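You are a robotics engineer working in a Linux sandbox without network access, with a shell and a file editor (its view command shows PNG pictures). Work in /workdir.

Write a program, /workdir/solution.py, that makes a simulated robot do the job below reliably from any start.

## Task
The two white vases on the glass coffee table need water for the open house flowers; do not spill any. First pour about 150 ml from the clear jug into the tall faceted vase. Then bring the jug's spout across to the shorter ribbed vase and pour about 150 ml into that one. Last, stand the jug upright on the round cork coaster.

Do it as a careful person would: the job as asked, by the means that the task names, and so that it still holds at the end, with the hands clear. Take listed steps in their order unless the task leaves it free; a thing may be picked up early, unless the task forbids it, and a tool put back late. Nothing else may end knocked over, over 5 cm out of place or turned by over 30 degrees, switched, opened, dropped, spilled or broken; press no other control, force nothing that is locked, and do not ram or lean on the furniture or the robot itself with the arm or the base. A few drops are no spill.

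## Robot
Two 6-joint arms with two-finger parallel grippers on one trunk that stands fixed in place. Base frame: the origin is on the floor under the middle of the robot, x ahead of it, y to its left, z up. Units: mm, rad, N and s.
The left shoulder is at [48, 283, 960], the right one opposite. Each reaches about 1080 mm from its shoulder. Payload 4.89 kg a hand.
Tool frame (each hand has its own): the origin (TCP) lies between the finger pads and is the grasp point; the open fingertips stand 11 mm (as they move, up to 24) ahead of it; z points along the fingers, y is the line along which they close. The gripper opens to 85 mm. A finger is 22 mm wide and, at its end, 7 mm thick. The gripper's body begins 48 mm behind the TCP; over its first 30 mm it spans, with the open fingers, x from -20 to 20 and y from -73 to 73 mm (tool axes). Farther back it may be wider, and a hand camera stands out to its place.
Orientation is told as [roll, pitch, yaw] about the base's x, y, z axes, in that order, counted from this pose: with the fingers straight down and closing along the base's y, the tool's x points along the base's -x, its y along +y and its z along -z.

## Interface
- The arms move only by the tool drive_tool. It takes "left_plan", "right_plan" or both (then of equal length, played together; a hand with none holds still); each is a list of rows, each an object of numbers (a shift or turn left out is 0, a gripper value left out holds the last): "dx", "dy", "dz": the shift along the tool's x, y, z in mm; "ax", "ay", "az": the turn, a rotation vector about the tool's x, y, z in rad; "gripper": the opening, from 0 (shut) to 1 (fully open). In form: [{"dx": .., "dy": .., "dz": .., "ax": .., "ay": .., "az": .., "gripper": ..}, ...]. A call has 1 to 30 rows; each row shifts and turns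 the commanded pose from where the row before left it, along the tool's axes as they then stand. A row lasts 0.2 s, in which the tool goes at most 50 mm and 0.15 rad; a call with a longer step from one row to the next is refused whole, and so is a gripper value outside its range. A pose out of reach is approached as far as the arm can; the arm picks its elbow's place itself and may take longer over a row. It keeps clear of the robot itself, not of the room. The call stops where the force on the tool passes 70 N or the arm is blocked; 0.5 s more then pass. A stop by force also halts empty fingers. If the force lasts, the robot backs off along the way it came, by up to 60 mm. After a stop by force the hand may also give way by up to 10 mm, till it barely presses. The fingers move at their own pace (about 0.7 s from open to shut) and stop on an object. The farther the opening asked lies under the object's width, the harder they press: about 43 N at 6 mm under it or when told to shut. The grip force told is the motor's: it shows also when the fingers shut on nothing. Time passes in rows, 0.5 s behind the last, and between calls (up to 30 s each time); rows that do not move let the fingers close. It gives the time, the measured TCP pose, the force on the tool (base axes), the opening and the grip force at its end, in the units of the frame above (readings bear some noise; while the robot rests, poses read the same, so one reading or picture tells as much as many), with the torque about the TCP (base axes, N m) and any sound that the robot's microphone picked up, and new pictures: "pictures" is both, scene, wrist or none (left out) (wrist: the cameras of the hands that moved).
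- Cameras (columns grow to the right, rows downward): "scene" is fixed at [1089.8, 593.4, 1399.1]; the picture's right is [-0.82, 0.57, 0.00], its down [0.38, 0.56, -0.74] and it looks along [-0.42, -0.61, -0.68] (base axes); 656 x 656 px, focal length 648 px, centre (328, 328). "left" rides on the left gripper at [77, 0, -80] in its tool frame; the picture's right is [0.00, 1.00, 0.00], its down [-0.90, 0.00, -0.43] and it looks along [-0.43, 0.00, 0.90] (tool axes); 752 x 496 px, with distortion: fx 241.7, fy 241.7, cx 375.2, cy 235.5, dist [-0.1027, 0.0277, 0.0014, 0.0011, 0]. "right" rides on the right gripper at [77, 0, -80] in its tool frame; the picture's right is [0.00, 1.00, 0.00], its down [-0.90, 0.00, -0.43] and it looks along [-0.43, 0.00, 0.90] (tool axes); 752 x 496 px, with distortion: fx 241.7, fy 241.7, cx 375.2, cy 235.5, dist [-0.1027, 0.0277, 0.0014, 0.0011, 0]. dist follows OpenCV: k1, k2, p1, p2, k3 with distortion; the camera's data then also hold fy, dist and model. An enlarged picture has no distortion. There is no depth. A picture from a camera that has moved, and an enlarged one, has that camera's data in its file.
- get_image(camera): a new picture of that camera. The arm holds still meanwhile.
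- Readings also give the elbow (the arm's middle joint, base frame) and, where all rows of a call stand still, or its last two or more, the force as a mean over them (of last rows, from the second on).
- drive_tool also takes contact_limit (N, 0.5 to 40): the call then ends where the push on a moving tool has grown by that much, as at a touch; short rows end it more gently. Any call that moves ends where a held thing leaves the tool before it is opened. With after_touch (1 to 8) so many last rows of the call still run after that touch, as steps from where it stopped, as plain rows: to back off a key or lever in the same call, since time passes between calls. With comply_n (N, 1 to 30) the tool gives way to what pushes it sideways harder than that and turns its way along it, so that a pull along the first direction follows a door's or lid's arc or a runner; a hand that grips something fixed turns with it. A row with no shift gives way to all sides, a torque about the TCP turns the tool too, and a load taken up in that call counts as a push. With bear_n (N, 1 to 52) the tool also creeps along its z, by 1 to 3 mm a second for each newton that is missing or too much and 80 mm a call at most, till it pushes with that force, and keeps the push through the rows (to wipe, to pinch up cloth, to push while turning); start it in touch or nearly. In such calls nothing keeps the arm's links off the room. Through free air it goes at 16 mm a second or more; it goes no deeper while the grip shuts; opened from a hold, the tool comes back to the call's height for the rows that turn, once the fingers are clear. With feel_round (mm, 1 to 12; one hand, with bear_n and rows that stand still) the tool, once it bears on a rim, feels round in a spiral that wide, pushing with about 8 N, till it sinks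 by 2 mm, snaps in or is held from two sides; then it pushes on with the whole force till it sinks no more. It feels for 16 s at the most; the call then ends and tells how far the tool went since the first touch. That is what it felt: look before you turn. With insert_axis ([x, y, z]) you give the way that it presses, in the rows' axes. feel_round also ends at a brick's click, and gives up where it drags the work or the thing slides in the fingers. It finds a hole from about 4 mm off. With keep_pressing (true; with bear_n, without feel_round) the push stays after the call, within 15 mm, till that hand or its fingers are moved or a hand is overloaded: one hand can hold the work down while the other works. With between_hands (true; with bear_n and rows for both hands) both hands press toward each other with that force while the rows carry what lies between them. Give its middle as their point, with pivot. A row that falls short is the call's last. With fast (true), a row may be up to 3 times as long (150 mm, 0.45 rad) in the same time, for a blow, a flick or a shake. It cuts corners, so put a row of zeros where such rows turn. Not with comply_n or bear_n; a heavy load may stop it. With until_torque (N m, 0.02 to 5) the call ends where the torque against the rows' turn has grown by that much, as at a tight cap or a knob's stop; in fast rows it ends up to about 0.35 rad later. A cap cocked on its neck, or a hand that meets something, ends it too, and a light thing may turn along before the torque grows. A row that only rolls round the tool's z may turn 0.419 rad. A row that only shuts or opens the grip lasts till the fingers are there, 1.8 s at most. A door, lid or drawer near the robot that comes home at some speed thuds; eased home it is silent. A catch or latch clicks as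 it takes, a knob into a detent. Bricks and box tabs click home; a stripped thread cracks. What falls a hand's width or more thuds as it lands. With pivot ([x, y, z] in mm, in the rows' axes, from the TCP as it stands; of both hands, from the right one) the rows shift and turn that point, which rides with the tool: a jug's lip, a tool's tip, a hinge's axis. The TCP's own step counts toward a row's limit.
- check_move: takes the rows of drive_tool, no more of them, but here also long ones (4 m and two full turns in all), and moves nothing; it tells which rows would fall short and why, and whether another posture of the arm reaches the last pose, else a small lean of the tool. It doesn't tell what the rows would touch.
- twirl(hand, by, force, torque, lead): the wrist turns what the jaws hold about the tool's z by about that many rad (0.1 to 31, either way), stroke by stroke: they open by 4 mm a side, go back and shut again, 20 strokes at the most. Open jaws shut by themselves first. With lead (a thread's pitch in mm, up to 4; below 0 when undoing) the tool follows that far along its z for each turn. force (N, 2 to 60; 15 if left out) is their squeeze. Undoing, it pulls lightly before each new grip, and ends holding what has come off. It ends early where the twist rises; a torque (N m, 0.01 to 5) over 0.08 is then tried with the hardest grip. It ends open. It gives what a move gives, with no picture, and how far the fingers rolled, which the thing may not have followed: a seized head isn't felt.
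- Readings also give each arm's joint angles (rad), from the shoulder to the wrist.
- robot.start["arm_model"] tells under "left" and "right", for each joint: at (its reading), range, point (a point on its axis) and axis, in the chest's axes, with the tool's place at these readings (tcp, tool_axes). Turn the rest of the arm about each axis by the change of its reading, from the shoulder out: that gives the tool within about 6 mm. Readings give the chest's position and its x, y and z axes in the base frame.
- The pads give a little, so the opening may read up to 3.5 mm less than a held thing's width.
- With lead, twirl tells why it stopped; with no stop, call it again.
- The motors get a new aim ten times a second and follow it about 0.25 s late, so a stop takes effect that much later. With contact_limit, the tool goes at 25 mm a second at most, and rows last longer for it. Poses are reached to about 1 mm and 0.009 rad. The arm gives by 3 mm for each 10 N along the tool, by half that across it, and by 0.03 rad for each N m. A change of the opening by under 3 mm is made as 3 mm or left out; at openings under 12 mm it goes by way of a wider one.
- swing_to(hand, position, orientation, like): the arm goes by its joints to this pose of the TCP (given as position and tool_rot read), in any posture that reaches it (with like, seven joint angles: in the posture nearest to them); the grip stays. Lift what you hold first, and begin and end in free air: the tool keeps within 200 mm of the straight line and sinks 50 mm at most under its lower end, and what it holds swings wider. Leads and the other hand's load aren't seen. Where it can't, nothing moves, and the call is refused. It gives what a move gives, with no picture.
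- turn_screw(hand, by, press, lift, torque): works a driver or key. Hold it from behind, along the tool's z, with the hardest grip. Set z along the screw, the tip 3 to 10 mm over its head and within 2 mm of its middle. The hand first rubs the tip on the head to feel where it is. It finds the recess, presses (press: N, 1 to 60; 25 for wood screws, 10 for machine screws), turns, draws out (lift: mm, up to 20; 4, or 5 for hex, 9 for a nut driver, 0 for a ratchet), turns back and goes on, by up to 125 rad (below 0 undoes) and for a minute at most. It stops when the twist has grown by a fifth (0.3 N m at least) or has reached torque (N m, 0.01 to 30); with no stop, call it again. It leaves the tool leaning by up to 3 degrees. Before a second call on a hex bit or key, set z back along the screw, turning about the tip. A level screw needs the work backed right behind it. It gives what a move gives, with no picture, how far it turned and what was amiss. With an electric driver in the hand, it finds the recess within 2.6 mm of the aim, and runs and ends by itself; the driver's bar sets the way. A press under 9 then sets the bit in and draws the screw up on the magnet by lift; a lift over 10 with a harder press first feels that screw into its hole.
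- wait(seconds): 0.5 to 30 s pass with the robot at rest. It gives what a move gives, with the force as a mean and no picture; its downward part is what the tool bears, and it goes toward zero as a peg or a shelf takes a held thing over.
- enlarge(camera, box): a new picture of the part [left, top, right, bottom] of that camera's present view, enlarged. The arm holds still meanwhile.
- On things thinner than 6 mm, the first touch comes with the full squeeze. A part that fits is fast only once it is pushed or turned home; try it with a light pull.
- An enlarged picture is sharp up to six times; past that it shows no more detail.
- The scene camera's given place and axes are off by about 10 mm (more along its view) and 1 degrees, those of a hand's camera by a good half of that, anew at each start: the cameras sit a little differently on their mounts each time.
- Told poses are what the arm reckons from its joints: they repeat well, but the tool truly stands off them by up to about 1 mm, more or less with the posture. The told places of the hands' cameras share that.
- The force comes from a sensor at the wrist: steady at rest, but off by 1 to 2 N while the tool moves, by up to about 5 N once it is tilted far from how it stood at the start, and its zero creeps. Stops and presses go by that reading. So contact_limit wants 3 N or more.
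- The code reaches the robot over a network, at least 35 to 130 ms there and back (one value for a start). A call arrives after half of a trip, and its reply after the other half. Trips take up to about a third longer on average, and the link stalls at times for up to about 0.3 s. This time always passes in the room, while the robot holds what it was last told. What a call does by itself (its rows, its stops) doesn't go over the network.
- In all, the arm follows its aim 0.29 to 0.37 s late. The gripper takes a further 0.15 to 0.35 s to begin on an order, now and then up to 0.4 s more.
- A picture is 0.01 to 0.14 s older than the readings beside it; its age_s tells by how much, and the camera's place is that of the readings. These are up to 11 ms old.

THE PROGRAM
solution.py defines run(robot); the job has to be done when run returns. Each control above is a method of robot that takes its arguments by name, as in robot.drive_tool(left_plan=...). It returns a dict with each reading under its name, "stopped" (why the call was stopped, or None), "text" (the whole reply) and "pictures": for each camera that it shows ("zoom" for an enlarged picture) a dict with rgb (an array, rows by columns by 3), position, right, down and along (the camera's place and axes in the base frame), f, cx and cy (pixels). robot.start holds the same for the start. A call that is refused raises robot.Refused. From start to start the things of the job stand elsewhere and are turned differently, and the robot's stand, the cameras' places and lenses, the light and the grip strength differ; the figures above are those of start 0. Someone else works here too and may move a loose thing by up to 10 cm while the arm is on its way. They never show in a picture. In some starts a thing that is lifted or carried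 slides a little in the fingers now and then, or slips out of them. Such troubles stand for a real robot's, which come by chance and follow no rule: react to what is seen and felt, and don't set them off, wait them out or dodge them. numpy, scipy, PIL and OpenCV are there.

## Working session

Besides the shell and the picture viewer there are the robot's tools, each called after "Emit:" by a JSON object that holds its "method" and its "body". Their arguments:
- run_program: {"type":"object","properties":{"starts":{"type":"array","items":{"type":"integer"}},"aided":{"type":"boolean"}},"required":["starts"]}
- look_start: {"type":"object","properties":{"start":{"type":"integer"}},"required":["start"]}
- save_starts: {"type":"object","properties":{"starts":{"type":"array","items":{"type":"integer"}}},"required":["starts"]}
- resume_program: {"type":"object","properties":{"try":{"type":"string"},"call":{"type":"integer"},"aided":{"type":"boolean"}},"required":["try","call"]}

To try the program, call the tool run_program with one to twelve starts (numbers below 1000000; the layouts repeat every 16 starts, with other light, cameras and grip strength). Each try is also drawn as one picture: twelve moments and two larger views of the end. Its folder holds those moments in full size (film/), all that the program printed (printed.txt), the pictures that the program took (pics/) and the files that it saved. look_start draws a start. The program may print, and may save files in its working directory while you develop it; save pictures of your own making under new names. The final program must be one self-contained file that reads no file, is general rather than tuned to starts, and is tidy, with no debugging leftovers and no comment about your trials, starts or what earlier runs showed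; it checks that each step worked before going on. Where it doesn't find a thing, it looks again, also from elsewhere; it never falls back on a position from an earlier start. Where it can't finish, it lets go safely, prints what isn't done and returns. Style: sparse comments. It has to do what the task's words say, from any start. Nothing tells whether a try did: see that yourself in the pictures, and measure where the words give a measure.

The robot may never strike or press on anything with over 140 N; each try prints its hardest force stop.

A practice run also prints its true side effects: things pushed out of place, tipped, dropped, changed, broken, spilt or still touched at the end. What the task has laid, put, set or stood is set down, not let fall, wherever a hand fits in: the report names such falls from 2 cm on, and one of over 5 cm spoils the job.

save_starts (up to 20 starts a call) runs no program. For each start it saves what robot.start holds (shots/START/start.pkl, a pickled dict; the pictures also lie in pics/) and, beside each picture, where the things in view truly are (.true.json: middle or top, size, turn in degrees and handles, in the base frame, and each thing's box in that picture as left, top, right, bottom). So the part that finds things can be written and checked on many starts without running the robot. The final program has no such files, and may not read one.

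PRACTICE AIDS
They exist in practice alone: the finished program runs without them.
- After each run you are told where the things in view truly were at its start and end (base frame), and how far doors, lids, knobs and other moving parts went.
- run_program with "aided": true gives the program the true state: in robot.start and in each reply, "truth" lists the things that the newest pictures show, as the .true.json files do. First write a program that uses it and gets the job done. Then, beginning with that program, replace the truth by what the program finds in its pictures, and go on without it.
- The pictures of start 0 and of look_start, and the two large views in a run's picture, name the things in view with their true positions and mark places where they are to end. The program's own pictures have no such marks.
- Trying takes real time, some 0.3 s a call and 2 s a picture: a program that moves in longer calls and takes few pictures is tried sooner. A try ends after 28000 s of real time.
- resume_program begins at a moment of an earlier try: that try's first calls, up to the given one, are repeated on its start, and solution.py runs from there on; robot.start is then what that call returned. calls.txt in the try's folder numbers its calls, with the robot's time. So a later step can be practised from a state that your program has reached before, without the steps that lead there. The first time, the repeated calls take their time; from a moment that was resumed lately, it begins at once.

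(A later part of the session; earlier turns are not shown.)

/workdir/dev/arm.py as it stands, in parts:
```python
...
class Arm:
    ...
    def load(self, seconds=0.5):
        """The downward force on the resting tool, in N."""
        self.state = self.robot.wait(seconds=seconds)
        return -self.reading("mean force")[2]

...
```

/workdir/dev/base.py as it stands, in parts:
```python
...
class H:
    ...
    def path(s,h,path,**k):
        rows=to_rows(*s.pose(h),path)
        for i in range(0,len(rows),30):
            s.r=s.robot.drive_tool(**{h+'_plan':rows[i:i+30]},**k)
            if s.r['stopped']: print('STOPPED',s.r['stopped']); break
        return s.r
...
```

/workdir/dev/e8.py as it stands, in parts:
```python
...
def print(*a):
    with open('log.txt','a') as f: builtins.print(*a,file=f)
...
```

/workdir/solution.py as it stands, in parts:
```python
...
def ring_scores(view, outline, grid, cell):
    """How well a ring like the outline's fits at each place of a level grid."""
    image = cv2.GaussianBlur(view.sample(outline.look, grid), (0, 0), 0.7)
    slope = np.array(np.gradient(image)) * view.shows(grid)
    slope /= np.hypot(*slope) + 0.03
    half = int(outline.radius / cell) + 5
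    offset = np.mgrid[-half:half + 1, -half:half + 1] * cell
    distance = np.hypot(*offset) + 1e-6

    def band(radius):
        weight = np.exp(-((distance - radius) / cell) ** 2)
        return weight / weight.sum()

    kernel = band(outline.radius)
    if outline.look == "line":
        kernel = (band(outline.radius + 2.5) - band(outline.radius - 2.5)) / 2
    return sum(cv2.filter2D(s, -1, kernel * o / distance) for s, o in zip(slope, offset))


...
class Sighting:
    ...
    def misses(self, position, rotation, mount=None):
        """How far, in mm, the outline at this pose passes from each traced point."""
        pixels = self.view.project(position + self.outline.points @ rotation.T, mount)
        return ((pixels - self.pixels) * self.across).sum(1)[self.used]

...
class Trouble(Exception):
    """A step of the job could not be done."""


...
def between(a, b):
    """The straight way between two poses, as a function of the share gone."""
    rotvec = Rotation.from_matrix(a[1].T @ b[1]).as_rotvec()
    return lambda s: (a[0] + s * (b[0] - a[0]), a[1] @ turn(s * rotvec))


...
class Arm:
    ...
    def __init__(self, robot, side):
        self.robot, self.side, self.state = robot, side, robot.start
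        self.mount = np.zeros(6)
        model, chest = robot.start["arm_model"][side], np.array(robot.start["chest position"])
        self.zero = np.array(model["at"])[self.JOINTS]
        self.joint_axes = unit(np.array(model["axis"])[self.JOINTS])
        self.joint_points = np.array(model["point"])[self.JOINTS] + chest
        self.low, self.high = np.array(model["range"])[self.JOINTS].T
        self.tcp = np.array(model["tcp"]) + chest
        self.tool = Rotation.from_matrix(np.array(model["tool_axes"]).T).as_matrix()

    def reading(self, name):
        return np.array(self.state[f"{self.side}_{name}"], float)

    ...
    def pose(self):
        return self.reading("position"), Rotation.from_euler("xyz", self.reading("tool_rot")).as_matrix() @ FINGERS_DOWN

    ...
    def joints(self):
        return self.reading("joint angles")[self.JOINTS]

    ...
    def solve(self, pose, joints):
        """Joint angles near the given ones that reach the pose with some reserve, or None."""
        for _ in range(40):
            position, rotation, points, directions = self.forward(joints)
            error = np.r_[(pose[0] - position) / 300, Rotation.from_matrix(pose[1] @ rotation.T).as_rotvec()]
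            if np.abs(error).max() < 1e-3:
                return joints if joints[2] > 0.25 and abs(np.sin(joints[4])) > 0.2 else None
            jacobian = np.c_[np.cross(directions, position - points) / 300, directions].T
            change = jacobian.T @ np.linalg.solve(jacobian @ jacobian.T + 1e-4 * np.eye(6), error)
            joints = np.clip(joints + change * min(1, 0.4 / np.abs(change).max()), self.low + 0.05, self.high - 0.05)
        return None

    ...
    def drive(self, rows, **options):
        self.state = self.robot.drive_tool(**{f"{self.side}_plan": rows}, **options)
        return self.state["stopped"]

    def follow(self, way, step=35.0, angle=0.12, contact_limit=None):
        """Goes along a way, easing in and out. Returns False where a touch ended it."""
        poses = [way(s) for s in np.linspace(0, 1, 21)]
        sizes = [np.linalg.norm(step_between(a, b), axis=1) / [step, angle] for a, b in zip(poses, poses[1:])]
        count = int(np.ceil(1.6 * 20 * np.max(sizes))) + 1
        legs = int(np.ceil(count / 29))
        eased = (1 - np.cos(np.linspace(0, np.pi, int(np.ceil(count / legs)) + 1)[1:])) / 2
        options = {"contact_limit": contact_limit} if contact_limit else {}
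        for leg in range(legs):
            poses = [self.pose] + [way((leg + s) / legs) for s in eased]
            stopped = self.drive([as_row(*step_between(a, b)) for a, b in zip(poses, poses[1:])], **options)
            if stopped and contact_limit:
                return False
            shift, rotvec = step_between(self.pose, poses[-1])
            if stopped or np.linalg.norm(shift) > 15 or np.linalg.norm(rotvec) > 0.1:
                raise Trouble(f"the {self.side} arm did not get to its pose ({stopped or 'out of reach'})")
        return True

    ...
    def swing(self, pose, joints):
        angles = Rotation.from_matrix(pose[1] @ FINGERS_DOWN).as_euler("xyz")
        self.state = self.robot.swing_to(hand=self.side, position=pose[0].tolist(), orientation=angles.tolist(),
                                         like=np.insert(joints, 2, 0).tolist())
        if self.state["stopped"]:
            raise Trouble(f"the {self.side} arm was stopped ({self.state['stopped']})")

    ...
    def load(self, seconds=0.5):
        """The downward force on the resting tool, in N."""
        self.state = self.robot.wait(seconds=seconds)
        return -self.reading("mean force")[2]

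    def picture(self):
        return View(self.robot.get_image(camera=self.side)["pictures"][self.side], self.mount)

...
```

```bash
cd /workdir && cat dev/shape.py; head -c 6000 runs/004_start8/printed.txt; tail -5 runs/005_start8/calls.txt
```

```text
import sys,glob; sys.path.insert(0,'/workdir/dev')
from base import *
from builtins import print
from scipy.optimize import least_squares
from scipy.ndimage import map_coordinates, gaussian_filter1d
def samp(img,c,P):
    uv=project(c,P); return map_coordinates(img,[uv[...,1]-.5,uv[...,0]-.5],order=1,mode='nearest')
PH=np.radians(np.arange(0,360,3)); E=np.c_[np.cos(PH),np.sin(PH),0*PH]
def circ(c,ctr,r0,kind):
    rgb=c['rgb'].astype(float); g=np.log(rgb.mean(2)+10) if kind!='coaster' else -(rgb[...,0]-rgb[...,2])/(rgb.sum(2)+30)
    g=cv2.GaussianBlur(g,(0,0),1); ctr=np.array(ctr,float)
    for w in(14,8,4,2):
        rr=np.arange(r0-w,r0+w,.1); prof=samp(g,c,ctr+rr[None,:,None]*E[:,None]); d=gaussian_filter1d(prof,3,axis=1,order=1)
        r=rr[d.argmax(1)]; P=ctr[:2]+r[:,None]*E[:,:2]
        s=least_squares(lambda x:np.linalg.norm(P-x[:2],axis=1)-x[2],[*ctr[:2],r0],loss='cauchy',f_scale=.5); ctr[:2]=s.x[:2]; r0=s.x[2]
    return ctr,r0,np.median(abs(s.fun))
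prof=[]; RR={k:[] for k in('tall','rib','coaster')}
for f in sorted(glob.glob('runs/00[89]_*/D.pkl')):
    D=pickle.load(open(f,'rb')); T=D['truth']; j=T['water jug']; yaw=np.radians(j['yaw'])+np.pi
    O=np.array(j['centre'])+Rz(yaw)@[24.5,0,103]
    marks={'tall':(np.r_[T['tall faceted vase']['centre'][:2],741],28),'rib':(np.r_[T['ribbed vase']['centre'][:2],657],38),'coaster':(np.array(T['coaster']['top']),40)}
    for V in D['views'][:2]:
        for k,(m,r) in marks.items():
            c,r,e=circ(V[k],m,r,k); RR[k].append((r,e,*(c-m)[:2]))
    for V in D['views'][2:]:
        c=V['jug']; g=cv2.GaussianBlur(np.log(c['rgb'].mean(2)+10),(0,0),1); ctr=O.copy(); EJ=E@Rz(yaw).T
        for it in range(3):
            rr=np.arange(35,75,.1); p=gaussian_filter1d(samp(g,c,ctr+rr[None,:,None]*EJ[:,None]),7,axis=1); r=rr[p.argmin(1)]
            m=np.cos(PH)<.3; P=(ctr[:2]+r[:,None]*EJ[:,:2])[m]
            s=least_squares(lambda x:np.linalg.norm(P-x[:2],axis=1)-x[2],[*ctr[:2],47],loss='cauchy',f_scale=.5); ctr[:2]=s.x[:2]
        prof.append(r)
for k,v in RR.items(): print(k,np.median(v,0),np.std(v,0))
p=np.median(prof,0); print(((p+np.roll(p[::-1],1))/2)[:61]); print(np.std(prof,0)[:30])
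109 272.0 s drive_tool
110 273.3 s drive_tool
111 278.9 s wait
112 278.9 s get_image
113 279.0 s get_image
```

```bash
cd /workdir && python3 - <<'E'
import pickle,numpy as np,json
np.set_printoptions(precision=2,suppress=True)
S=pickle.load(open('shots/0/start.pkl','rb')); print(S['arm_model']['left']); print(S['pictures']['scene'].keys())
for s in range(16):
    T={t['name']:t for t in json.load(open(f'shots/{s}/pics/000_scene.true.json'))} if isinstance(json.load(open(f'shots/{s}/pics/000_scene.true.json')),list) else None
    if s==0: print(json.load(open(f'shots/{s}/pics/000_scene.true.json')))
    if T: print(s,{k[:6]:(v.get('centre') or v.get('top'))[:2]+[v.get('yaw')] for k,v in T.items()})
E
```

```text
{'at': [0.09076, -0.05986, 0.0, 1.83731, 1.77692, 1.5708, 0.09041], 'range': [[-2.96706, 2.96706], [-1.65806, 1.95477], [0.0, 0.0], [0.03491, 2.86234], [-1.15192, 4.76475], [-2.96706, 2.96706], [-3.05433, 3.05433]], 'point': [[60.0, 420.0, 0.0], [47.5, 282.6, 0.0], [47.5, 282.6, 0.0], [34.0, 415.3, 424.2], [416.1, 380.6, 343.8], [404.6, 254.1, 343.8], [504.2, 245.1, 243.8]], 'axis': [[0.0, 0.0, -1.0], [0.0905, 0.9959, 0.0], [0.0, 0.0, 0.0], [0.0905, 0.9959, 0.0], [-0.0905, -0.9959, 0.0], [0.9959, -0.0905, -0.0005], [0.0005, 0.0, 1.0]], 'slides': [False, False, False, False, False, False, False], 'tcp': [504.1, 245.1, 101.7], 'tool_axes': [[-1.0, 0.0002, 0.0005], [0.0002, 1.0, 0.0], [-0.0005, 0.0, -1.0]]}
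dict_keys(['position', 'right', 'down', 'along', 'f', 'cx', 'cy', 'age_s', 'rgb'])
{'time_s': 0.0, 'things': [{'name': 'water jug', 'centre': [696.0, 327.0, 565.0], 'size': [175.0, 119.0, 210.0], 'yaw': 97.0, 'tilt': 0, 'foot_top_z': [460.0, 670.0], 'handles': [[686.0, 407.0, 594.0]], 'box': [385, 462, 503, 608]}, {'name': 'tall faceted vase', 'centre': [1017.0, 91.0, 603.0], 'size': [128.0, 125.0, 275.0], 'yaw': -90.0, 'tilt': 0, 'foot_top_z': [466.0, 741.0], 'box': [103, 447, 206, 608]}, {'name': 'ribbed vase', 'centre': [987.0, -44.0, 561.0], 'size': [116.0, 116.0, 191.0], 'yaw': -91.0, 'tilt': 0, 'foot_top_z': [466.0, 657.0], 'box': [88, 404, 183, 490]}, {'name': 'coaster', 'top': [717.0, 78.0, 466.0], 'size': [80.0, 80.0], 'yaw': 179.0}]}
```

```bash
cd /workdir && cat > dev/main.py <<'E'
"""Pours 150 ml from the jug into each of the two vases, then stands the jug on the coaster.

The left hand holds the jug by spreading its fingers inside the handle, which keeps it from
pivoting. The right hand carries a camera. A pose is a pair (position, rotation matrix).
"""
from itertools import product

import cv2
import numpy as np
from scipy.ndimage import gaussian_filter1d, map_coordinates
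from scipy.optimize import least_squares
from scipy.spatial.transform import Rotation

UP = np.array([0.0, 0.0, 1.0])
TABLE_Z = 460.0
CARRY_Z = 990.0  # of the jug's rim; its foot then clears everything on the table
DOSE = 150.0


class Trouble(Exception):
    """A step of the job could not be done."""


# ---------------------------------------------------------------- geometry

def unit(v):
    v = np.asarray(v, float)
    return v / np.linalg.norm(v, axis=-1, keepdims=True)


def turn(rotvec):
    return Rotation.from_rotvec(rotvec).as_matrix()


def about_z(angle):
    return turn([0, 0, angle])


def heading_of(rotation):
    return np.arctan2(rotation[1, 0], rotation[0, 0])


def axes(z, x):
    z = unit(z)
    x = unit(x - z * np.dot(z, x))
    return np.c_[x, np.cross(z, x), z]


def compose(a, b):
    return a[0] + a[1] @ b[0], a[1] @ b[1]


def inverse(pose):
    return -pose[1].T @ pose[0], pose[1].T


def raised(pose, by):
    return pose[0] + by * UP, pose[1]


def backed(pose, by):
    return pose[0] - by * pose[1][:, 2], pose[1]


def mean_pose(poses):
    return np.mean([p[0] for p in poses], 0), Rotation.from_matrix([p[1] for p in poses]).mean().as_matrix()


def step_between(a, b):
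    return a[1].T @ (b[0] - a[0]), Rotation.from_matrix(a[1].T @ b[1]).as_rotvec()


def gap(a, b):
    """The distance and the angle between two poses."""
    return np.linalg.norm(step_between(a, b), axis=1)


def between(a, b):
    """The straight way between two poses, as a function of the share gone."""
    rotvec = step_between(a, b)[1]
    return lambda s: (a[0] + s * (b[0] - a[0]), a[1] @ turn(s * rotvec))


# ---------------------------------------------------------------- seeing

class Outline:
    """The level, round edge by which a thing is seen. The thing's pose is that of this edge."""

    def __init__(self, name, height, radius, look, spout=0.0):
        self.name, self.height, self.radius, self.look, self.spout = name, height, radius, look, spout
        self.z = TABLE_Z + height
        angles = np.radians(np.arange(-180, 180, 3.0))
        radii = radius + spout * np.exp(-(angles / 0.333) ** 2)
        self.points = np.c_[radii * np.cos(angles), radii * np.sin(angles), 0 * angles]
        self.normals = unit(np.cross(np.roll(self.points, -1, 0) - np.roll(self.points, 1, 0), UP))


JUG = Outline("jug", 209, 48.8, "line", spout=13.1)
TALL = Outline("tall faceted vase", 281, 26.1, "hole")
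RIBBED = Outline("ribbed vase", 197, 36.6, "hole")
COASTER = Outline("coaster", 6, 50.0, "cork")
THINGS = (JUG, TALL, RIBBED, COASTER)


class View:
    """A picture, with its camera's told place corrected by that camera's mount."""

    def __init__(self, picture, camera):
        self.picture, self.camera = picture, camera
        self.axes = np.array([picture["right"], picture["down"], picture["along"]], float).T
        self.size = np.array(picture["rgb"].shape[1::-1])
        rgb = cv2.GaussianBlur(picture["rgb"].astype(np.float32), (0, 0), 0.7)
        self.brightness = np.log(rgb.mean(2) + 10)
        self.not_orange = 2 * (rgb[..., 2] - rgb[..., 0]) / (rgb.sum(2) + 30)

    @property
    def eye(self):
        return self.picture["position"] + self.axes @ self.camera.mount[:3]

    def project(self, points):
        local = (points - self.eye) @ self.axes @ turn(self.camera.mount[3:])
        depth = np.maximum(local[..., 2], 1.0)
        x, y = local[..., 0] / depth, local[..., 1] / depth
        pic = self.picture
        if "dist" in pic:
            k1, k2, p1, p2, k3 = pic["dist"]
            r2 = x * x + y * y
            gain = 1 + r2 * (k1 + r2 * (k2 + r2 * k3))
            x, y = (x * gain + 2 * p1 * x * y + p2 * (r2 + 2 * x * x),
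                    y * gain + 2 * p2 * x * y + p1 * (r2 + 2 * y * y))
        return np.stack([pic["cx"] + pic["f"] * x, pic["cy"] + pic.get("fy", pic["f"]) * y], -1)

    def shows(self, points):
        pixels = self.project(points)
        return np.all((pixels > 2) & (pixels < self.size - 2), -1)

    def sample(self, look, points):
        pixels = self.project(points) - 0.5
        image = self.not_orange if look == "cork" else self.brightness
        return map_coordinates(image, [pixels[..., 1], pixels[..., 0]], order=1, mode="nearest")


def ring_scores(view, outline, grid, cell):
    """How well a ring like the outline's fits at each place of a level grid."""
    image = cv2.GaussianBlur(view.sample(outline.look, grid), (0, 0), 0.7)
    slope = np.array(np.gradient(image)) * view.shows(grid)
    slope /= np.hypot(*slope) + 0.03
    half = int(outline.radius / cell) + 5
    offset = np.mgrid[-half:half + 1, -half:half + 1] * cell
    distance = np.hypot(*offset) + 1e-6

    def band(radius):
        weight = np.exp(-((distance - radius) / cell) ** 2)
        return weight / weight.sum()

    kernel = band(outline.radius)
    if outline.look == "line":
        kernel = (band(outline.radius + 2.5) - band(outline.radius - 2.5)) / 2
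    return sum(cv2.filter2D(s, -1, kernel * o / distance) for s, o in zip(slope, offset))


def candidates(views, outline, middle, reach, cell):
    """The likeliest places of the outline round middle, with the views' votes added up."""
    offsets = np.mgrid[-reach:reach:cell, -reach:reach:cell]
    grid = middle + np.stack([*offsets, 0 * offsets[0]], -1)
    maps = [ring_scores(view, outline, grid, cell) for view in views]
    slack = cv2.getStructuringElement(cv2.MORPH_ELLIPSE, (11, 11))
    votes = sum(cv2.dilate(m, slack) for m in maps) + 0.2 * sum(maps)
    for _ in range(3):
        place = grid[np.unravel_index(votes.argmax(), votes.shape)]
        votes[np.linalg.norm(grid - place, axis=-1) < 30] = -9
        yield place


class Sighting:
    """An outline traced in one view, and the pose that fits it best.

    spread tells how far the shift and the turn of the supposed pose may be off.
    """

    def __init__(self, view, outline, pose, spread, reaches=(4, 2, 1.2)):
        self.view, self.outline, self.pose = view, outline, pose

        def changed(x):
            return pose[0] + (x * spread)[:3], turn((x * spread)[3:]) @ pose[1]

        x = np.zeros(6)
        for reach in reaches:
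            self.trace(reach)
            x = least_squares(lambda x: np.r_[self.misses(changed(x)), 0.3 * x], x,
                              loss="cauchy", f_scale=reach / 4).x
            self.pose = changed(x)
        self.used[self.used] = np.abs(self.misses(self.pose)) < 0.5
        self.quality = self.used.mean()

    def trace(self, reach):
        position, rotation = self.pose
        view, look = self.view, self.outline.look
        points = position + self.outline.points @ rotation.T
        normals = self.outline.normals @ rotation.T
        offsets = np.arange(-reach - 3, reach + 3, 0.1)
        profile = view.sample(look, points[:, None] + offsets[:, None] * normals[:, None])
        if look == "line":
            response = 80 * gaussian_filter1d(profile, 9, order=2)
        else:
            response = 10 * gaussian_filter1d(profile, 5, order=1)
        response[:, np.abs(offsets) > reach] = 0
        self.used = (response.max(1) > 0.02) & view.shows(points)
        found = points + offsets[response.argmax(1), None] * normals
        self.pixels = view.project(found)
        along = view.project(found + np.cross(normals, rotation[:, 2])) - self.pixels
        per_mm = view.picture["f"] / np.maximum((found - view.eye) @ view.axes[:, 2], 1.0)
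        self.across = unit(along[:, ::-1] * [1, -1] + 1e-9) / per_mm[:, None]

    def misses(self, pose):
        """How far, in mm, the outline at this pose passes from each traced point."""
        pixels = self.view.project(pose[0] + self.outline.points @ pose[1].T)
        return ((pixels - self.pixels) * self.across).sum(1)[self.used]

    def standing(self, z):
        """The upright pose at this height on the line of sight."""
        ray = self.pose[0] - self.view.eye
        return self.view.eye + ray * (z - self.view.eye[2]) / ray[2], about_z(heading_of(self.pose[1]))


def spout_heading(view, position):
    headings = np.radians(np.arange(-180, 180, 2.0))
    spout = np.linalg.norm(JUG.points, axis=1) > JUG.radius + 3
    points = JUG.points[spout] + np.array([-3, 0, 3])[:, None, None] * JUG.normals[spout]
    inner, line, outer = view.sample("line", position + np.stack([points @ about_z(h).T for h in headings], 1))
    return headings[np.clip(np.minimum(inner, outer) - line, 0, 0.5).sum(1).argmax()]


class Camera:
    def __init__(self, robot, name, shift_error, turn_error):
        self.robot, self.name = robot, name
        self.mount = np.zeros(6)
        self.spread = np.repeat([shift_error, turn_error], 3)
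        self.wide = View(robot.start["pictures"][name], self)

    def look(self):
        self.wide = View(self.robot.get_image(camera=self.name)["pictures"][self.name], self)

    def enlarged(self, middle, reach):
        corners = self.wide.project(middle + np.array(list(product((-reach, reach), (-reach, reach), (0,)))))
        low, high = np.clip([corners.min(0), corners.max(0)], 0, self.wide.size)
        if not self.wide.shows(middle) or np.min(high - low) < 12:
            return None
        reply = self.robot.enlarge(camera=self.name, box=[int(v) for v in (*low, *high)])
        return View(reply["pictures"]["zoom"], self)

    def sight(self, outline, near, reach, tilt=0.01):
        """A sighting of the nearly upright thing within reach of near, or None."""
        view = self.enlarged(near, reach + outline.radius + outline.spout)
        if view is None:
            return None
        for position in candidates([view], outline, near, reach + 60, 1.5):
            pose = position, np.eye(3)
            if outline.spout:
                position = Sighting(view, outline, pose, [5, 5, 8, tilt, tilt, 0], (3, 1.5)).pose[0]
                pose = position, about_z(spout_heading(view, position))
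            seen = Sighting(view, outline, pose, [5, 5, 8, tilt, tilt, 0.05])
            off = seen.pose[0] - near
            if seen.quality > 0.6 and abs(off[2]) < min(reach, 35) and np.hypot(*off[:2]) < 1.3 * reach:
                return seen
        return None


def calibrate(cameras, found):
    """Fits the cameras' mounts to all sightings; gives the things' poses and the worst mismatch."""
    first = 6 * len(cameras)
    guesses = {outline: seen[0].standing(outline.z) for outline, seen in found.items()}

    def unpack(x):
        for camera, mount in zip(cameras, x[:first].reshape(-1, 6)):
            camera.mount = mount * camera.spread
        return {outline: (pose[0] + shift[:3], about_z(0.02 * shift[3]) @ pose[1])
                for (outline, pose), shift in zip(guesses.items(), x[first:].reshape(-1, 4))}

    def misses(poses):
        return [sighting.misses(poses[outline]) for outline in found for sighting in found[outline]]

    def residuals(x):
        shifts = x[first:].reshape(-1, 4)
        return np.concatenate([x[:first], shifts[:, 2], 0.01 * shifts[:, 3], 0.25 * np.concatenate(misses(unpack(x)))])

    poses = unpack(least_squares(residuals, np.zeros(first + 4 * len(found))).x)
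    return poses, max(np.median(np.abs(m)) for m in misses(poses))


# ---------------------------------------------------------------- moving

FINGERS_DOWN = np.diag([-1.0, 1.0, -1.0])


def camera_pose(eye, target, top):
    """The tool pose whose camera looks from eye, past the fingers, at target, with top up in the picture."""
    rotation = axes(np.subtract(target, eye), np.array(top, float)) @ turn([0, 0.2, 0])
    return eye - rotation @ [77.0, 0.0, -80.0], rotation


class Arm:
    JOINTS = [0, 1, 3, 4, 5, 6]

    def __init__(self, robot, side):
        self.robot, self.side, self.state = robot, side, robot.start
        self.camera = Camera(robot, side, 4.0, 0.007)
        model, chest = robot.start["arm_model"][side], np.array(robot.start["chest position"])
        self.home = np.array(model["at"])[self.JOINTS]
        self.joint_axes = unit(np.array(model["axis"])[self.JOINTS])
        self.joint_points = np.array(model["point"])[self.JOINTS] + chest
        self.low, self.high = np.array(model["range"])[self.JOINTS].T
        self.tcp = np.array(model["tcp"]) + chest
        self.tool = Rotation.from_matrix(np.array(model["tool_axes"]).T).as_matrix()

    def reading(self, name):
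        return np.array(self.state[f"{self.side}_{name}"], float)

    @property
    def pose(self):
        return self.reading("position"), Rotation.from_euler("xyz", self.reading("tool_rot")).as_matrix() @ FINGERS_DOWN

    @property
    def joints(self):
        return self.reading("joint angles")[self.JOINTS]

    def forward(self, joints):
        turns = turn(self.joint_axes * (joints - self.home)[:, None])
        rotation, shift, points, directions = np.eye(3), np.zeros(3), [], []
        for point, axis, own in zip(self.joint_points, self.joint_axes, turns):
            points.append(rotation @ point + shift)
            directions.append(rotation @ axis)
            shift, rotation = shift + rotation @ (point - own @ point), rotation @ own
        return rotation @ self.tcp + shift, rotation @ self.tool, np.array(points), np.array(directions)

    def solve(self, pose, joints):
        """Joint angles near the given ones that reach the pose with some reserve, or None."""
        for _ in range(40):
            position, rotation, points, directions = self.forward(joints)
            error = np.r_[(pose[0] - position) / 300, Rotation.from_matrix(pose[1] @ rotation.T).as_rotvec()]
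            if np.abs(error).max() < 1e-3:
                return joints if joints[2] > 0.25 and abs(np.sin(joints[4])) > 0.2 else None
            jacobian = np.c_[np.cross(directions, position - points) / 300, directions].T
            change = jacobian.T @ np.linalg.solve(jacobian @ jacobian.T + 1e-4 * np.eye(6), error)
            joints = np.clip(joints + change * min(1, 0.4 / np.abs(change).max()), self.low + 0.05, self.high - 0.05)
        return None

    def reaches(self, poses, joints):
        for pose in poses:
            joints = self.solve(pose, joints)
            if joints is None:
                return False
        return True

    def drive(self, rows, **options):
        self.state = self.robot.drive_tool(**{f"{self.side}_plan": rows}, **options)
        return self.state["stopped"]

    def follow(self, way, step=35.0, angle=0.12, contact_limit=None):
        """Goes along a way, easing in and out. Returns False where a touch ended it."""
        poses = [way(s) for s in np.linspace(0, 1, 21)]
        count = int(np.ceil(32 * np.max([gap(a, b) / [step, angle] for a, b in zip(poses, poses[1:])]))) + 1
        legs = int(np.ceil(count / 29))
        eased = (1 - np.cos(np.linspace(0, np.pi, int(np.ceil(count / legs)) + 1)[1:])) / 2
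        options = {"contact_limit": contact_limit} if contact_limit else {}
        for leg in range(legs):
            poses = [self.pose] + [way((leg + s) / legs) for s in eased]
            steps = [np.concatenate(step_between(a, b)).tolist() for a, b in zip(poses, poses[1:])]
            stopped = self.drive([dict(zip(("dx", "dy", "dz", "ax", "ay", "az"), s)) for s in steps], **options)
            if stopped and contact_limit:
                return False
            if stopped or np.any(gap(self.pose, poses[-1]) > [15, 0.1]):
                raise Trouble(f"the {self.side} arm did not get to its pose ({stopped or 'out of reach'})")
        return True

    def move(self, pose, **options):
        return self.follow(between(self.pose, pose), **options)

    def swing(self, pose, posture):
        angles = Rotation.from_matrix(pose[1] @ FINGERS_DOWN).as_euler("xyz")
        self.state = self.robot.swing_to(hand=self.side, position=pose[0].tolist(), orientation=angles.tolist(),
                                         like=np.insert(self.solve(pose, posture), 2, 0).tolist())
        if self.state["stopped"]:
            raise Trouble(f"the {self.side} arm was stopped ({self.state['stopped']})")

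    def look_from(self, eye, target, top):
        self.move(camera_pose(eye, target, top))
        self.camera.look()

    def grip(self, opening):
        self.drive([{"gripper": opening / 85}])
        return float(self.reading("opening"))

    def load(self):
        """The downward force on the resting tool, in N."""
        self.state = self.robot.wait(seconds=0.5)
        return -self.reading("mean force")[2]


class Meter:
    """Counts the ml that leave the held jug.

    The force sensor's zero shifts with every move, so the loss of weight is read only at rest
    and each move is bridged with the rate of flow.
    """

    def __init__(self, arm):
        self.arm, self.poured, self.rate, self.samples = arm, 0.0, 0.0, []

    def sample(self):
        lost = -self.arm.load() / 0.00981
        return self.arm.state["time_s"], lost

    def resume(self):
        before, self.samples = self.samples, [self.sample() for _ in range(3)]
        rate = np.polyfit(*np.transpose(self.samples), 1)[0]
        if self.poured < 6:  # no more than noise
            self.poured = 0.0
        if before:
            self.poured += (self.rate + rate) / 2 * (self.samples[0][0] - before[-1][0])
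        self.poured += self.samples[-1][1] - self.samples[0][1]
        self.rate = max(rate, 0.0)

    def update(self):
        self.samples.append(self.sample())
        self.poured += self.samples[-1][1] - self.samples[-2][1]
        self.rate = max(np.polyfit(*np.transpose(self.samples[-4:]), 1)[0], 0.0)


# ---------------------------------------------------------------- the job

# In the jug's frame: the origin is the middle of the rim, x points to the spout.
LIP = np.array([61.5, 0.0, -1.0])
IN_HANDLE = np.array([-71.0, -12.0, -83.0]), axes([0, -1, 0], np.array([-1.0, 0, 0]))
ON_HANDLE = np.array([-78.0, 0.0, -17.0])
ML_PER_DEGREE = 33.0
SIDEWAYS = np.array([0.3, 0.7, 2.0, 1.3, -1.9, -1.5])  # the posture with wrist travel for pouring

# Eye, target and the picture's top.
LEFT_VIEWS = [([700, 260, 1150], [810, 160, 620], [-1, 0, 0]), ([660, 400, 1080], [780, 200, 620], [-0.2, 1, 0]),
              ([600, 300, 1200], [800, 100, 620], [-1, 0, 0]), ([760, 380, 1100], [820, 200, 620], [-1, 0.5, 0])]
RIGHT_VIEWS = [([690, -130, 1190], [800, 130, 620], [-1, -0.3, 0]), ([720, -340, 1190], [800, 100, 640], [-0.2, -1, 0]),
               ([560, -260, 1230], [800, 100, 640], [-1, -0.5, 0]), ([820, -230, 1170], [820, 120, 640], [0, -1, 0])]
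TABLE_MIDDLE = np.array([820.0, 100.0, TABLE_Z])


class Job:
    def __init__(self, robot):
        self.hand, self.watcher = Arm(robot, "left"), Arm(robot, "right")
        self.scene = Camera(robot, "scene", 12.0, 0.017)
        self.places = {}
        self.hold = None  # the tool's pose in the jug's frame, while it is held

    # ---- looking

    def survey(self):
        """Finds all things and calibrates the cameras on them."""
        hands = [self.hand.camera, self.watcher.camera]
        for _ in range(3):
            found = {}
            for number, (left, right) in enumerate(zip(LEFT_VIEWS, RIGHT_VIEWS)):
                self.watcher.look_from(*right)
                self.hand.look_from(*left)
                for thing in THINGS:
                    self.collect(thing, hands, found)
                if number and len(found) == len(THINGS):
                    break
            missing = [thing.name for thing in THINGS if thing not in found]
            if missing:
                raise Trouble("could not find the " + " and the ".join(missing))
            self.places, mismatch = calibrate(hands + [self.scene], found)
            if mismatch < 1.0:
                return
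            for camera in hands + [self.scene]:
                camera.mount = np.zeros(6)
        raise Trouble("the views of the table do not agree")

    def collect(self, thing, hands, found):
        if thing in found:
            places, cameras = [found[thing][0].standing(thing.z)[0]], hands
        else:
            places = candidates([c.wide for c in hands], thing, TABLE_MIDDLE + thing.height * UP, 600, 2.0)
            cameras = hands + [self.scene]
        for place in places:
            seen = [camera.sight(thing, place, 7 * camera.spread[0]) for camera in cameras]
            seen = [s for s in seen if s and s.quality > 0.8]
            if len(seen) > 1 or thing in found:
                found.setdefault(thing, []).extend(seen)
                return

    def glance(self, thing, near, reaches=(20, 130), tilt=0.01):
        for reach in reaches:
            seen = [camera.sight(thing, near, reach, tilt) for camera in (self.scene, self.watcher.camera)]
            if any(seen):
                return [s for s in seen if s]
        return []

    def search(self, thing, near, **options):
        """Sightings of the thing near a place, from other viewpoints if need be."""
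        seen = self.glance(thing, near, **options)
        for view in RIGHT_VIEWS[::-1]:
            if not seen:
                self.watcher.look_from(*view)
                seen = self.glance(thing, near, **options)
        if not seen:
            raise Trouble(f"lost sight of the {thing.name}")
        return seen

    def has_moved(self, thing, may_be_hidden=False):
        """Looks at a standing thing again and notes its new place, if it has one."""
        old = self.places[thing]
        seen = self.glance(thing, old[0]) if may_be_hidden else self.search(thing, old[0])
        news = [s.standing(old[0][2]) for s in seen]
        if not news or any(np.all(gap(old, new) < [2.5, 0.04 if thing.spout else np.inf]) for new in news):
            return False
        self.places[thing] = mean_pose(news)
        return True

    def check_hold(self):
        """Sees how the upright jug sits in the hand."""
        seen = self.search(JUG, self.jug[0], reaches=(25, 60), tilt=0.05)
        self.hold = compose(inverse(mean_pose([s.pose for s in seen])), self.hand.pose)
        if np.any(gap(self.hold, IN_HANDLE) > [35, 0.3]):
            raise Trouble("the jug has slipped in the hand")

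    # ---- the jug in the hand

    @property
    def jug(self):
        return compose(self.hand.pose, inverse(self.hold))

    def bring(self, jug, **options):
        return self.hand.move(compose(jug, self.hold), **{"step": 22, "angle": 0.06, **options})

    def lift(self):
        position, rotation = self.jug
        self.bring((np.r_[position[:2], CARRY_Z], about_z(heading_of(rotation))))

    def can_take(self, jug):
        grasp = compose(jug, IN_HANDLE)
        way = [raised(backed(grasp, 80), 250), backed(grasp, 80), grasp, raised(grasp, CARRY_Z - JUG.z)]
        return np.radians(25) < heading_of(jug[1]) < np.radians(110) and self.hand.reaches(way, SIDEWAYS)

    def turn_jug(self):
        """Spins the jug on the table by its handle, round the side away from the vases."""
        position, rotation = self.places[JUG]
        start = (heading_of(rotation) + np.radians(120)) % (2 * np.pi) - np.radians(120)
        ends = sorted(np.radians([50, 65, 80, 95]), key=lambda end: abs(end - start))
        for end, side in product(ends, (1.0, -1.0)):
            pinch = ON_HANDLE, axes(-UP, np.array([side, 0, 0]))

            def way(s):
                return compose((position, about_z(start + s * (end - start))), pinch)

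            poses = [raised(way(0), 180)] + [way(s) for s in np.linspace(0, 1, 12)] + [raised(way(1), 180)]
            if self.can_take((position, about_z(end))) and self.hand.reaches(poses, self.hand.home):
                break
        else:
            raise Trouble("the jug's handle is out of reach")
        self.hand.swing(poses[0], self.hand.home)
        self.hand.grip(55)
        if self.has_moved(JUG):
            return
        if self.hand.move(way(0), contact_limit=6) and 12 < self.hand.grip(0) < 28:
            self.hand.follow(way, step=8, angle=0.07)
        self.hand.grip(55)
        self.hand.move(raised(self.hand.pose, 180), step=20)
        self.has_moved(JUG)

    def take_jug(self):
        """One attempt to get the fingers into the handle and spread them."""
        grasp = compose(self.places[JUG], IN_HANDLE)
        above = raised(backed(grasp, 80), 250)
        self.hand.swing(above, SIDEWAYS)
        self.hand.grip(25)
        if self.has_moved(JUG):
            return False
        if self.hand.move(backed(grasp, 80), contact_limit=8) and not self.has_moved(JUG):
            if self.hand.move(grasp, step=10, contact_limit=5) and not self.has_moved(JUG):
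                if 64 < self.hand.grip(85) < 83:
                    return True
                self.hand.grip(25)
            self.hand.move(backed(grasp, 80), step=15)
        self.hand.move(above)
        self.has_moved(JUG)
        return False

    def pick_up(self):
        for _ in range(6):
            if not self.can_take(self.places[JUG]):
                self.turn_jug()
            elif self.take_jug():
                break
        else:
            raise Trouble("could not get hold of the jug")
        self.hold = IN_HANDLE
        empty = self.hand.load()
        self.bring(raised(self.places[JUG], 40), step=4)
        if self.hand.load() - empty < 4:
            raise Trouble("the jug did not come up with the hand")
        self.check_hold()
        self.lift()

    # ---- pouring

    def pouring(self, vase, heading, tilt):
        """The jug's pose at this tilt (degrees) on its way from upright to over the vase's mouth."""
        tilts = [0, 30, 55, 66]
        back = np.interp(tilt, tilts, [120, 60, vase.radius - 14, vase.radius - 18])
        over = np.interp(tilt, tilts, [150, 110, 42, 19])
        rotation = about_z(heading) @ turn([0, np.radians(tilt), 0])
        return self.places[vase][0] + about_z(heading) @ [-back, 0, over] - rotation @ LIP, rotation

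    def tilt(self, vase, heading, start, end, angle=0.05):
        self.hand.follow(lambda s: compose(self.pouring(vase, heading, start + s * (end - start)), self.hold),
                         step=18, angle=angle)

    def pouring_heading(self, vase, other):
        """A heading of the spout that the arm can pour with, clear of the other vase."""
        for heading in np.radians([35, 45, 25, 55, 15, 65, 5, 75, -5, 90]):
            jugs = [self.pouring(vase, heading, tilt) for tilt in (0, 30, 55, 70, 86)]
            tools = [compose(jug, self.hold) for jug in jugs]
            body = [jug[0] - depth * jug[1][:, 2] for jug in jugs for depth in (30, 110, 190)]
            body += [backed(tool, by)[0] for tool in tools for by in (0, 80, 160, 240, 320)]
            offsets = np.array(body) - self.places[other][0]
            offsets[:, 2] = np.maximum(offsets[:, 2], 0)
            if np.linalg.norm(offsets, axis=1).min() > 125 and self.hand.reaches(tools, self.hand.joints):
                return heading
        raise Trouble(f"found no way to pour into the {vase.name}")

    def aim(self, vase, other, tilt):
        """Brings the spout over the vase's mouth, tilted short of pouring; gives its heading."""
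        for _ in range(5):
            heading = self.pouring_heading(vase, other)
            upright = self.pouring(vase, heading, 0)
            self.bring(raised(upright, CARRY_Z - upright[0][2]))
            if self.has_moved(vase) | self.has_moved(other, may_be_hidden=True):
                continue
            self.bring(upright)
            self.check_hold()
            if not self.has_moved(vase, may_be_hidden=True):
                self.tilt(vase, heading, 0, tilt)
                aimed_at = self.places[vase]
                if not self.has_moved(vase, may_be_hidden=True):
                    return heading
                self.places[vase], moved_to = aimed_at, self.places[vase]
                self.tilt(vase, heading, tilt, 0)
                self.places[vase] = moved_to
            self.lift()
        raise Trouble(f"the {vase.name} does not stay in one place")

    def pour(self, vase, other):
        tilt = 55.0
        heading = self.aim(vase, other, tilt)
        meter = Meter(self.hand)
        meter.resume()
        while tilt < 86:
            missing = DOSE - meter.poured - 1.2 * meter.rate  # the flow takes that long to stop
            if missing < max(0.5 * meter.rate, 2.0):
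                break
            behind_lip = 13.6 * meter.rate ** (2 / 3)  # ml that stand higher than the lip
            more = (min(missing + 25, 62) - behind_lip) / ML_PER_DEGREE
            if more > 0.8 or meter.rate < 1:
                more = min(max(more, 0.5), 1.6)
                self.tilt(vase, heading, tilt, tilt + more)
                tilt += more
                meter.resume()
            else:
                meter.update()
        self.tilt(vase, heading, tilt, tilt - 8, angle=0.1)
        self.tilt(vase, heading, tilt - 8, 0)
        self.lift()
        poured = meter.poured + 1.2 * meter.rate
        if abs(poured - DOSE) > 25:
            raise Trouble(f"{poured:.0f} ml went into the {vase.name}")
        print(f"Poured about {poured:.0f} ml into the {vase.name}.")

    # ---- setting down

    def standing_pose(self, foot):
        for heading in np.radians([60, 75, 45, 90, 30, 105, 15]):
            jug = foot + JUG.height * UP, about_z(heading)
            tool = compose(jug, self.hold)
            way = [raised(tool, CARRY_Z - jug[0][2]), tool, backed(tool, 80), raised(backed(tool, 80), 250)]
            if self.hand.reaches(way, self.hand.joints):
                return jug
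        raise Trouble("the place for the jug is out of reach")

    def let_go(self, jug):
        """Lowers the jug till it stands, and draws the hand out of the handle."""
        self.bring(raised(jug, 15))
        if self.bring(raised(jug, -12), step=1.2, contact_limit=7):
            raise Trouble("felt nothing under the jug")
        self.hand.grip(25)
        self.hold, self.places[JUG] = None, jug
        self.hand.move(backed(self.hand.pose, 80), step=12)
        self.hand.move(raised(self.hand.pose, 250))

    def stand_on_coaster(self):
        for _ in range(5):
            jug = self.standing_pose(self.places[COASTER][0])
            self.bring(raised(jug, CARRY_Z - jug[0][2]))
            if self.has_moved(COASTER):
                continue
            self.bring(raised(jug, 130))
            self.check_hold()
            if not self.has_moved(COASTER, may_be_hidden=True):
                self.bring(raised(jug, 30))
                if not self.has_moved(COASTER, may_be_hidden=True):
                    break
            self.lift()
        else:
            raise Trouble("the coaster does not stay in one place")
        self.let_go(jug)
        self.has_moved(JUG)
        if gap(self.places[JUG], jug)[0] > 15:
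            raise Trouble("the jug does not stand in the middle of the coaster")


def run(robot):
    job = Job(robot)
    job.survey()
    job.pick_up()
    job.pour(TALL, RIBBED)
    job.pour(RIBBED, TALL)
    job.stand_on_coaster()
E
cat > dev/wrap.py <<'E'


# ======== dev wrapper
import builtins, pickle, traceback
np.set_printoptions(precision=2, suppress=True, linewidth=170)
_R = {}
def note(*a):
    with open('log.txt', 'a') as f: builtins.print(*a, file=f)
def marks():
    T = _R['robot'].get_image(camera='scene').get('truth')
    if not T: return {}
    T = {t['name']: t for t in T}; out = {}
    if 'water jug' in T:
        j = T['water jug']; RJ = about_z(np.radians(j['yaw']) + np.pi); out[JUG] = (np.array(j['centre']) + RJ @ [24.5, 0, 104], RJ)
    for o in (TALL, RIBBED):
        if o.name in T: out[o] = (np.r_[T[o.name]['centre'][:2], o.z], np.eye(3))
    if 'coaster' in T: out[COASTER] = (np.array(T['coaster']['top']), np.eye(3))
    return out
def fmt(p):
    return f"{p[0].round(1)} {np.degrees(Rotation.from_matrix(p[1]).as_euler('xyz')).round(1)}"
def hook(cls, name, after):
    orig = getattr(cls, name)
    def f(self, *a, **k):
        r = orig(self, *a, **k); after(self, r, *a, **k); return r
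    setattr(cls, name, f)
def _survey(self, r):
    M = marks() if 'truth' in _R['robot'].start else {}
    for o, p in self.places.items():
        note('place', o.name, fmt(p), *(('ERR', p[0] - M[o][0], round(np.degrees(heading_of(M[o][1].T @ p[1])), 1) if o.spout else '') if o in M else ()))
hook(Job, 'survey', _survey)
_cal = calibrate
def calibrate(cameras, found):
    r = _cal(cameras, found); note('calib', round(r[1], 2), {o.name[:4]: ''.join(s.view.camera.name[0] for s in v) for o, v in found.items()}, *[c.mount * [1, 1, 1, 57, 57, 57] for c in cameras]); return r
hook(Camera, 'sight', lambda s, r, o, near, reach, *a, **k: note('   sight', s.name, o.name[:6], reach, *((round(r.quality, 2), r.pose[0] - near, r.standing(near[2])[0][:2] - near[:2], np.degrees(Rotation.from_matrix(r.pose[1]).as_euler('xyz')).round(1)) if r else ('NONE',))))
hook(Job, 'has_moved', lambda s, r, o, **k: r and note('MOVED', o.name, fmt(s.places[o])))
hook(Job, 'check_hold', lambda s, r: note('hold', s.hand.state['time_s'], fmt(compose(IN_HANDLE, inverse(s.hold))), 'open', s.hand.reading('opening')))
hook(Arm, 'grip', lambda s, r, o: note('grip', s.state['time_s'], o, r, s.reading('force')))
hook(Arm, 'drive', lambda s, r, *a, **k: r and note('stopped', r, fmt(s.pose), s.reading('force')))
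hook(Job, 'pouring_heading', lambda s, r, *a: note('heading', np.degrees(r)))
def _m(tag):
    def f(s, r):
        J = _R['job'].jug; note(tag, s.samples[-1][0], 'tilt %.2f' % np.degrees(np.arccos(J[1][2, 2])), 'poured %.1f rate %.1f' % (s.poured, s.rate), np.array([x[1] for x in s.samples[-3:]]).round(1), s.arm.reading('opening'))
    return f
hook(Meter, 'resume', _m('res')); hook(Meter, 'update', _m('  upd'))
hook(Job, '__init__', lambda s, r, robot: _R.update(job=s))
_run = run
def run(robot):
    _R['robot'] = robot
    try: _run(robot)
    except Exception:
        note(traceback.format_exc()); print(traceback.format_exc()[-400:])
E
cat > dev/mk.sh <<'E'
#!/bin/bash
cd /workdir; if [ "$1" = final ]; then cp dev/main.py solution.py; else cat dev/main.py dev/wrap.py "$@" > solution.py; fi; python3 -m py_compile solution.py && rm -rf __pycache__
E
chmod +x dev/mk.sh; dev/mk.sh; rm -f log.txt
cat > /tmp/t.py <<'E'
import sys; sys.path.insert(0,'/workdir/dev')
from main import *
import pickle
class R: pass
r=R(); r.start=pickle.load(open('/workdir/shots/0/start.pkl','rb')); j=Job(r)
np.set_printoptions(precision=2,suppress=True)
for a,V in((j.hand,LEFT_VIEWS),(j.watcher,RIGHT_VIEWS)):
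    for v in V: p=camera_pose(*v); print(p[0],a.solve(p,a.home))
E
python3 /tmp/t.py
```

```text
[ 777.1   245.18 1071.48] [-0.01  0.56  1.05  1.6   1.38 -0.01]
[ 688.19  309.97 1021.44] [-0.13  0.24  1.69  2.12  1.34 -1.5 ]
[ 685.68  276.98 1133.23] [-0.12  0.23  1.4   1.71  1.23 -0.08]
[ 824.21  325.32 1027.77] [-0.13  0.71  0.89  1.5   1.31 -0.6 ]
[ 762.66  -81.04 1121.79] [ 0.16  0.62  0.85  1.52  1.2  -0.11]
[ 740.17 -236.62 1154.87] [-0.09  0.39  1.16  1.58  1.09 -1.45]
[ 641.14 -200.39 1183.18] [-0.04  0.11  1.46  1.72  1.11 -0.41]
[ 820.   -128.65 1124.64] [ 0.09  0.75  0.63  1.41  1.19 -1.48]
```

Emit:
{"method": "run_program", "body": {"starts": [33,32], "aided": true}}

```text
start 33: the program ran to its end; ended at 63 s after 46 calls; force stops 0; side effects: jug is still touched; picture: runs/011_start33/film.png
truly, at the start (base frame, mm): water jug middle [756.0, 206.0, 565.0], turned -90.0 degrees; tall faceted vase middle [1043.0, 187.0, 603.0], turned -90.0 degrees; ribbed vase middle [948.0, 76.0, 561.0], turned -90.0 degrees; coaster top [726.0, 10.0, 466.0], turned -90.0 degrees
truly, at the end (base frame, mm): water jug middle [759.0, 203.0, 887.0], turned -92.0 degrees; tall faceted vase middle [1043.0, 187.0, 603.0], turned -90.0 degrees; ribbed vase middle [948.0, 76.0, 561.0], turned -90.0 degrees; coaster top [726.0, 10.0, 466.0], turned -90.0 degrees
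truly, parts that move: boxwood sprigs turns from -10 (shut) to 10 (open) degrees: 0 at the start, 0 to 0.1 on the way, 0.1 at the end
= self.aim(vase, other, tilt)
  File "solution.py", line 634, in aim
    heading = self.pouring_heading(vase, other)
  File "solution.py", line 750, in f
    r = orig(self, *a, **k); after(self, r, *a, **k); return r
  File "solution.py", line 629, in pouring_heading
    raise Trouble(f"found no way to pour into the {vase.name}")
<run_path>.Trouble: found no way to pour into the tall faceted vase

start 32: the program ran to its end; ended at 87 s after 57 calls; force stops 0; side effects: jug is still touched; picture: runs/011_start32/film.png
truly, at the start (base frame, mm): water jug middle [696.0, 327.0, 565.0], turned 97.0 degrees; tall faceted vase middle [1017.0, 91.0, 603.0], turned -90.0 degrees; ribbed vase middle [987.0, -44.0, 561.0], turned -91.0 degrees; coaster top [717.0, 78.0, 466.0], turned 179.0 degrees
truly, at the end (base frame, mm): water jug middle [684.0, 284.0, 599.0], turned -132.0 degrees; tall faceted vase middle [1017.0, 91.0, 603.0], turned -90.0 degrees; ribbed vase middle [987.0, -44.0, 561.0], turned -91.0 degrees; coaster top [717.0, 78.0, 466.0], turned 179.0 degrees; coaster middle [717.0, 78.0, 463.0], turned 179.0 degrees; boxwood sprigs middle [1008.0, 350.0, 648.0], turned to 0.2 degrees (shut -10.0, open 10.0); potted boxwood middle [1012.0, 349.0, 519.0], turned -90.0 degrees; glass coffee table middle [962.0, 69.0, 236.0], turned -90.0 degrees; grey tray middle [985.0, 4.0, 482.0], turned -123.0 degrees
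truly, parts that move: boxwood sprigs turns from -10 (shut) to 10 (open) degrees: 0 at the start, 0 to 0.2 on the way, 0.2 at the end
ion.py", line 723, in run
    job.pick_up()
    ~~~~~~~~~~~^^
  File "solution.py", line 601, in pick_up
    self.check_hold()
    ~~~~~~~~~~~~~~~^^
  File "solution.py", line 750, in f
    r = orig(self, *a, **k); after(self, r, *a, **k); return r
  File "solution.py", line 524, in check_hold
    raise Trouble("the jug has slipped in the hand")
<run_path>.Trouble: the jug has slipped in the hand
```

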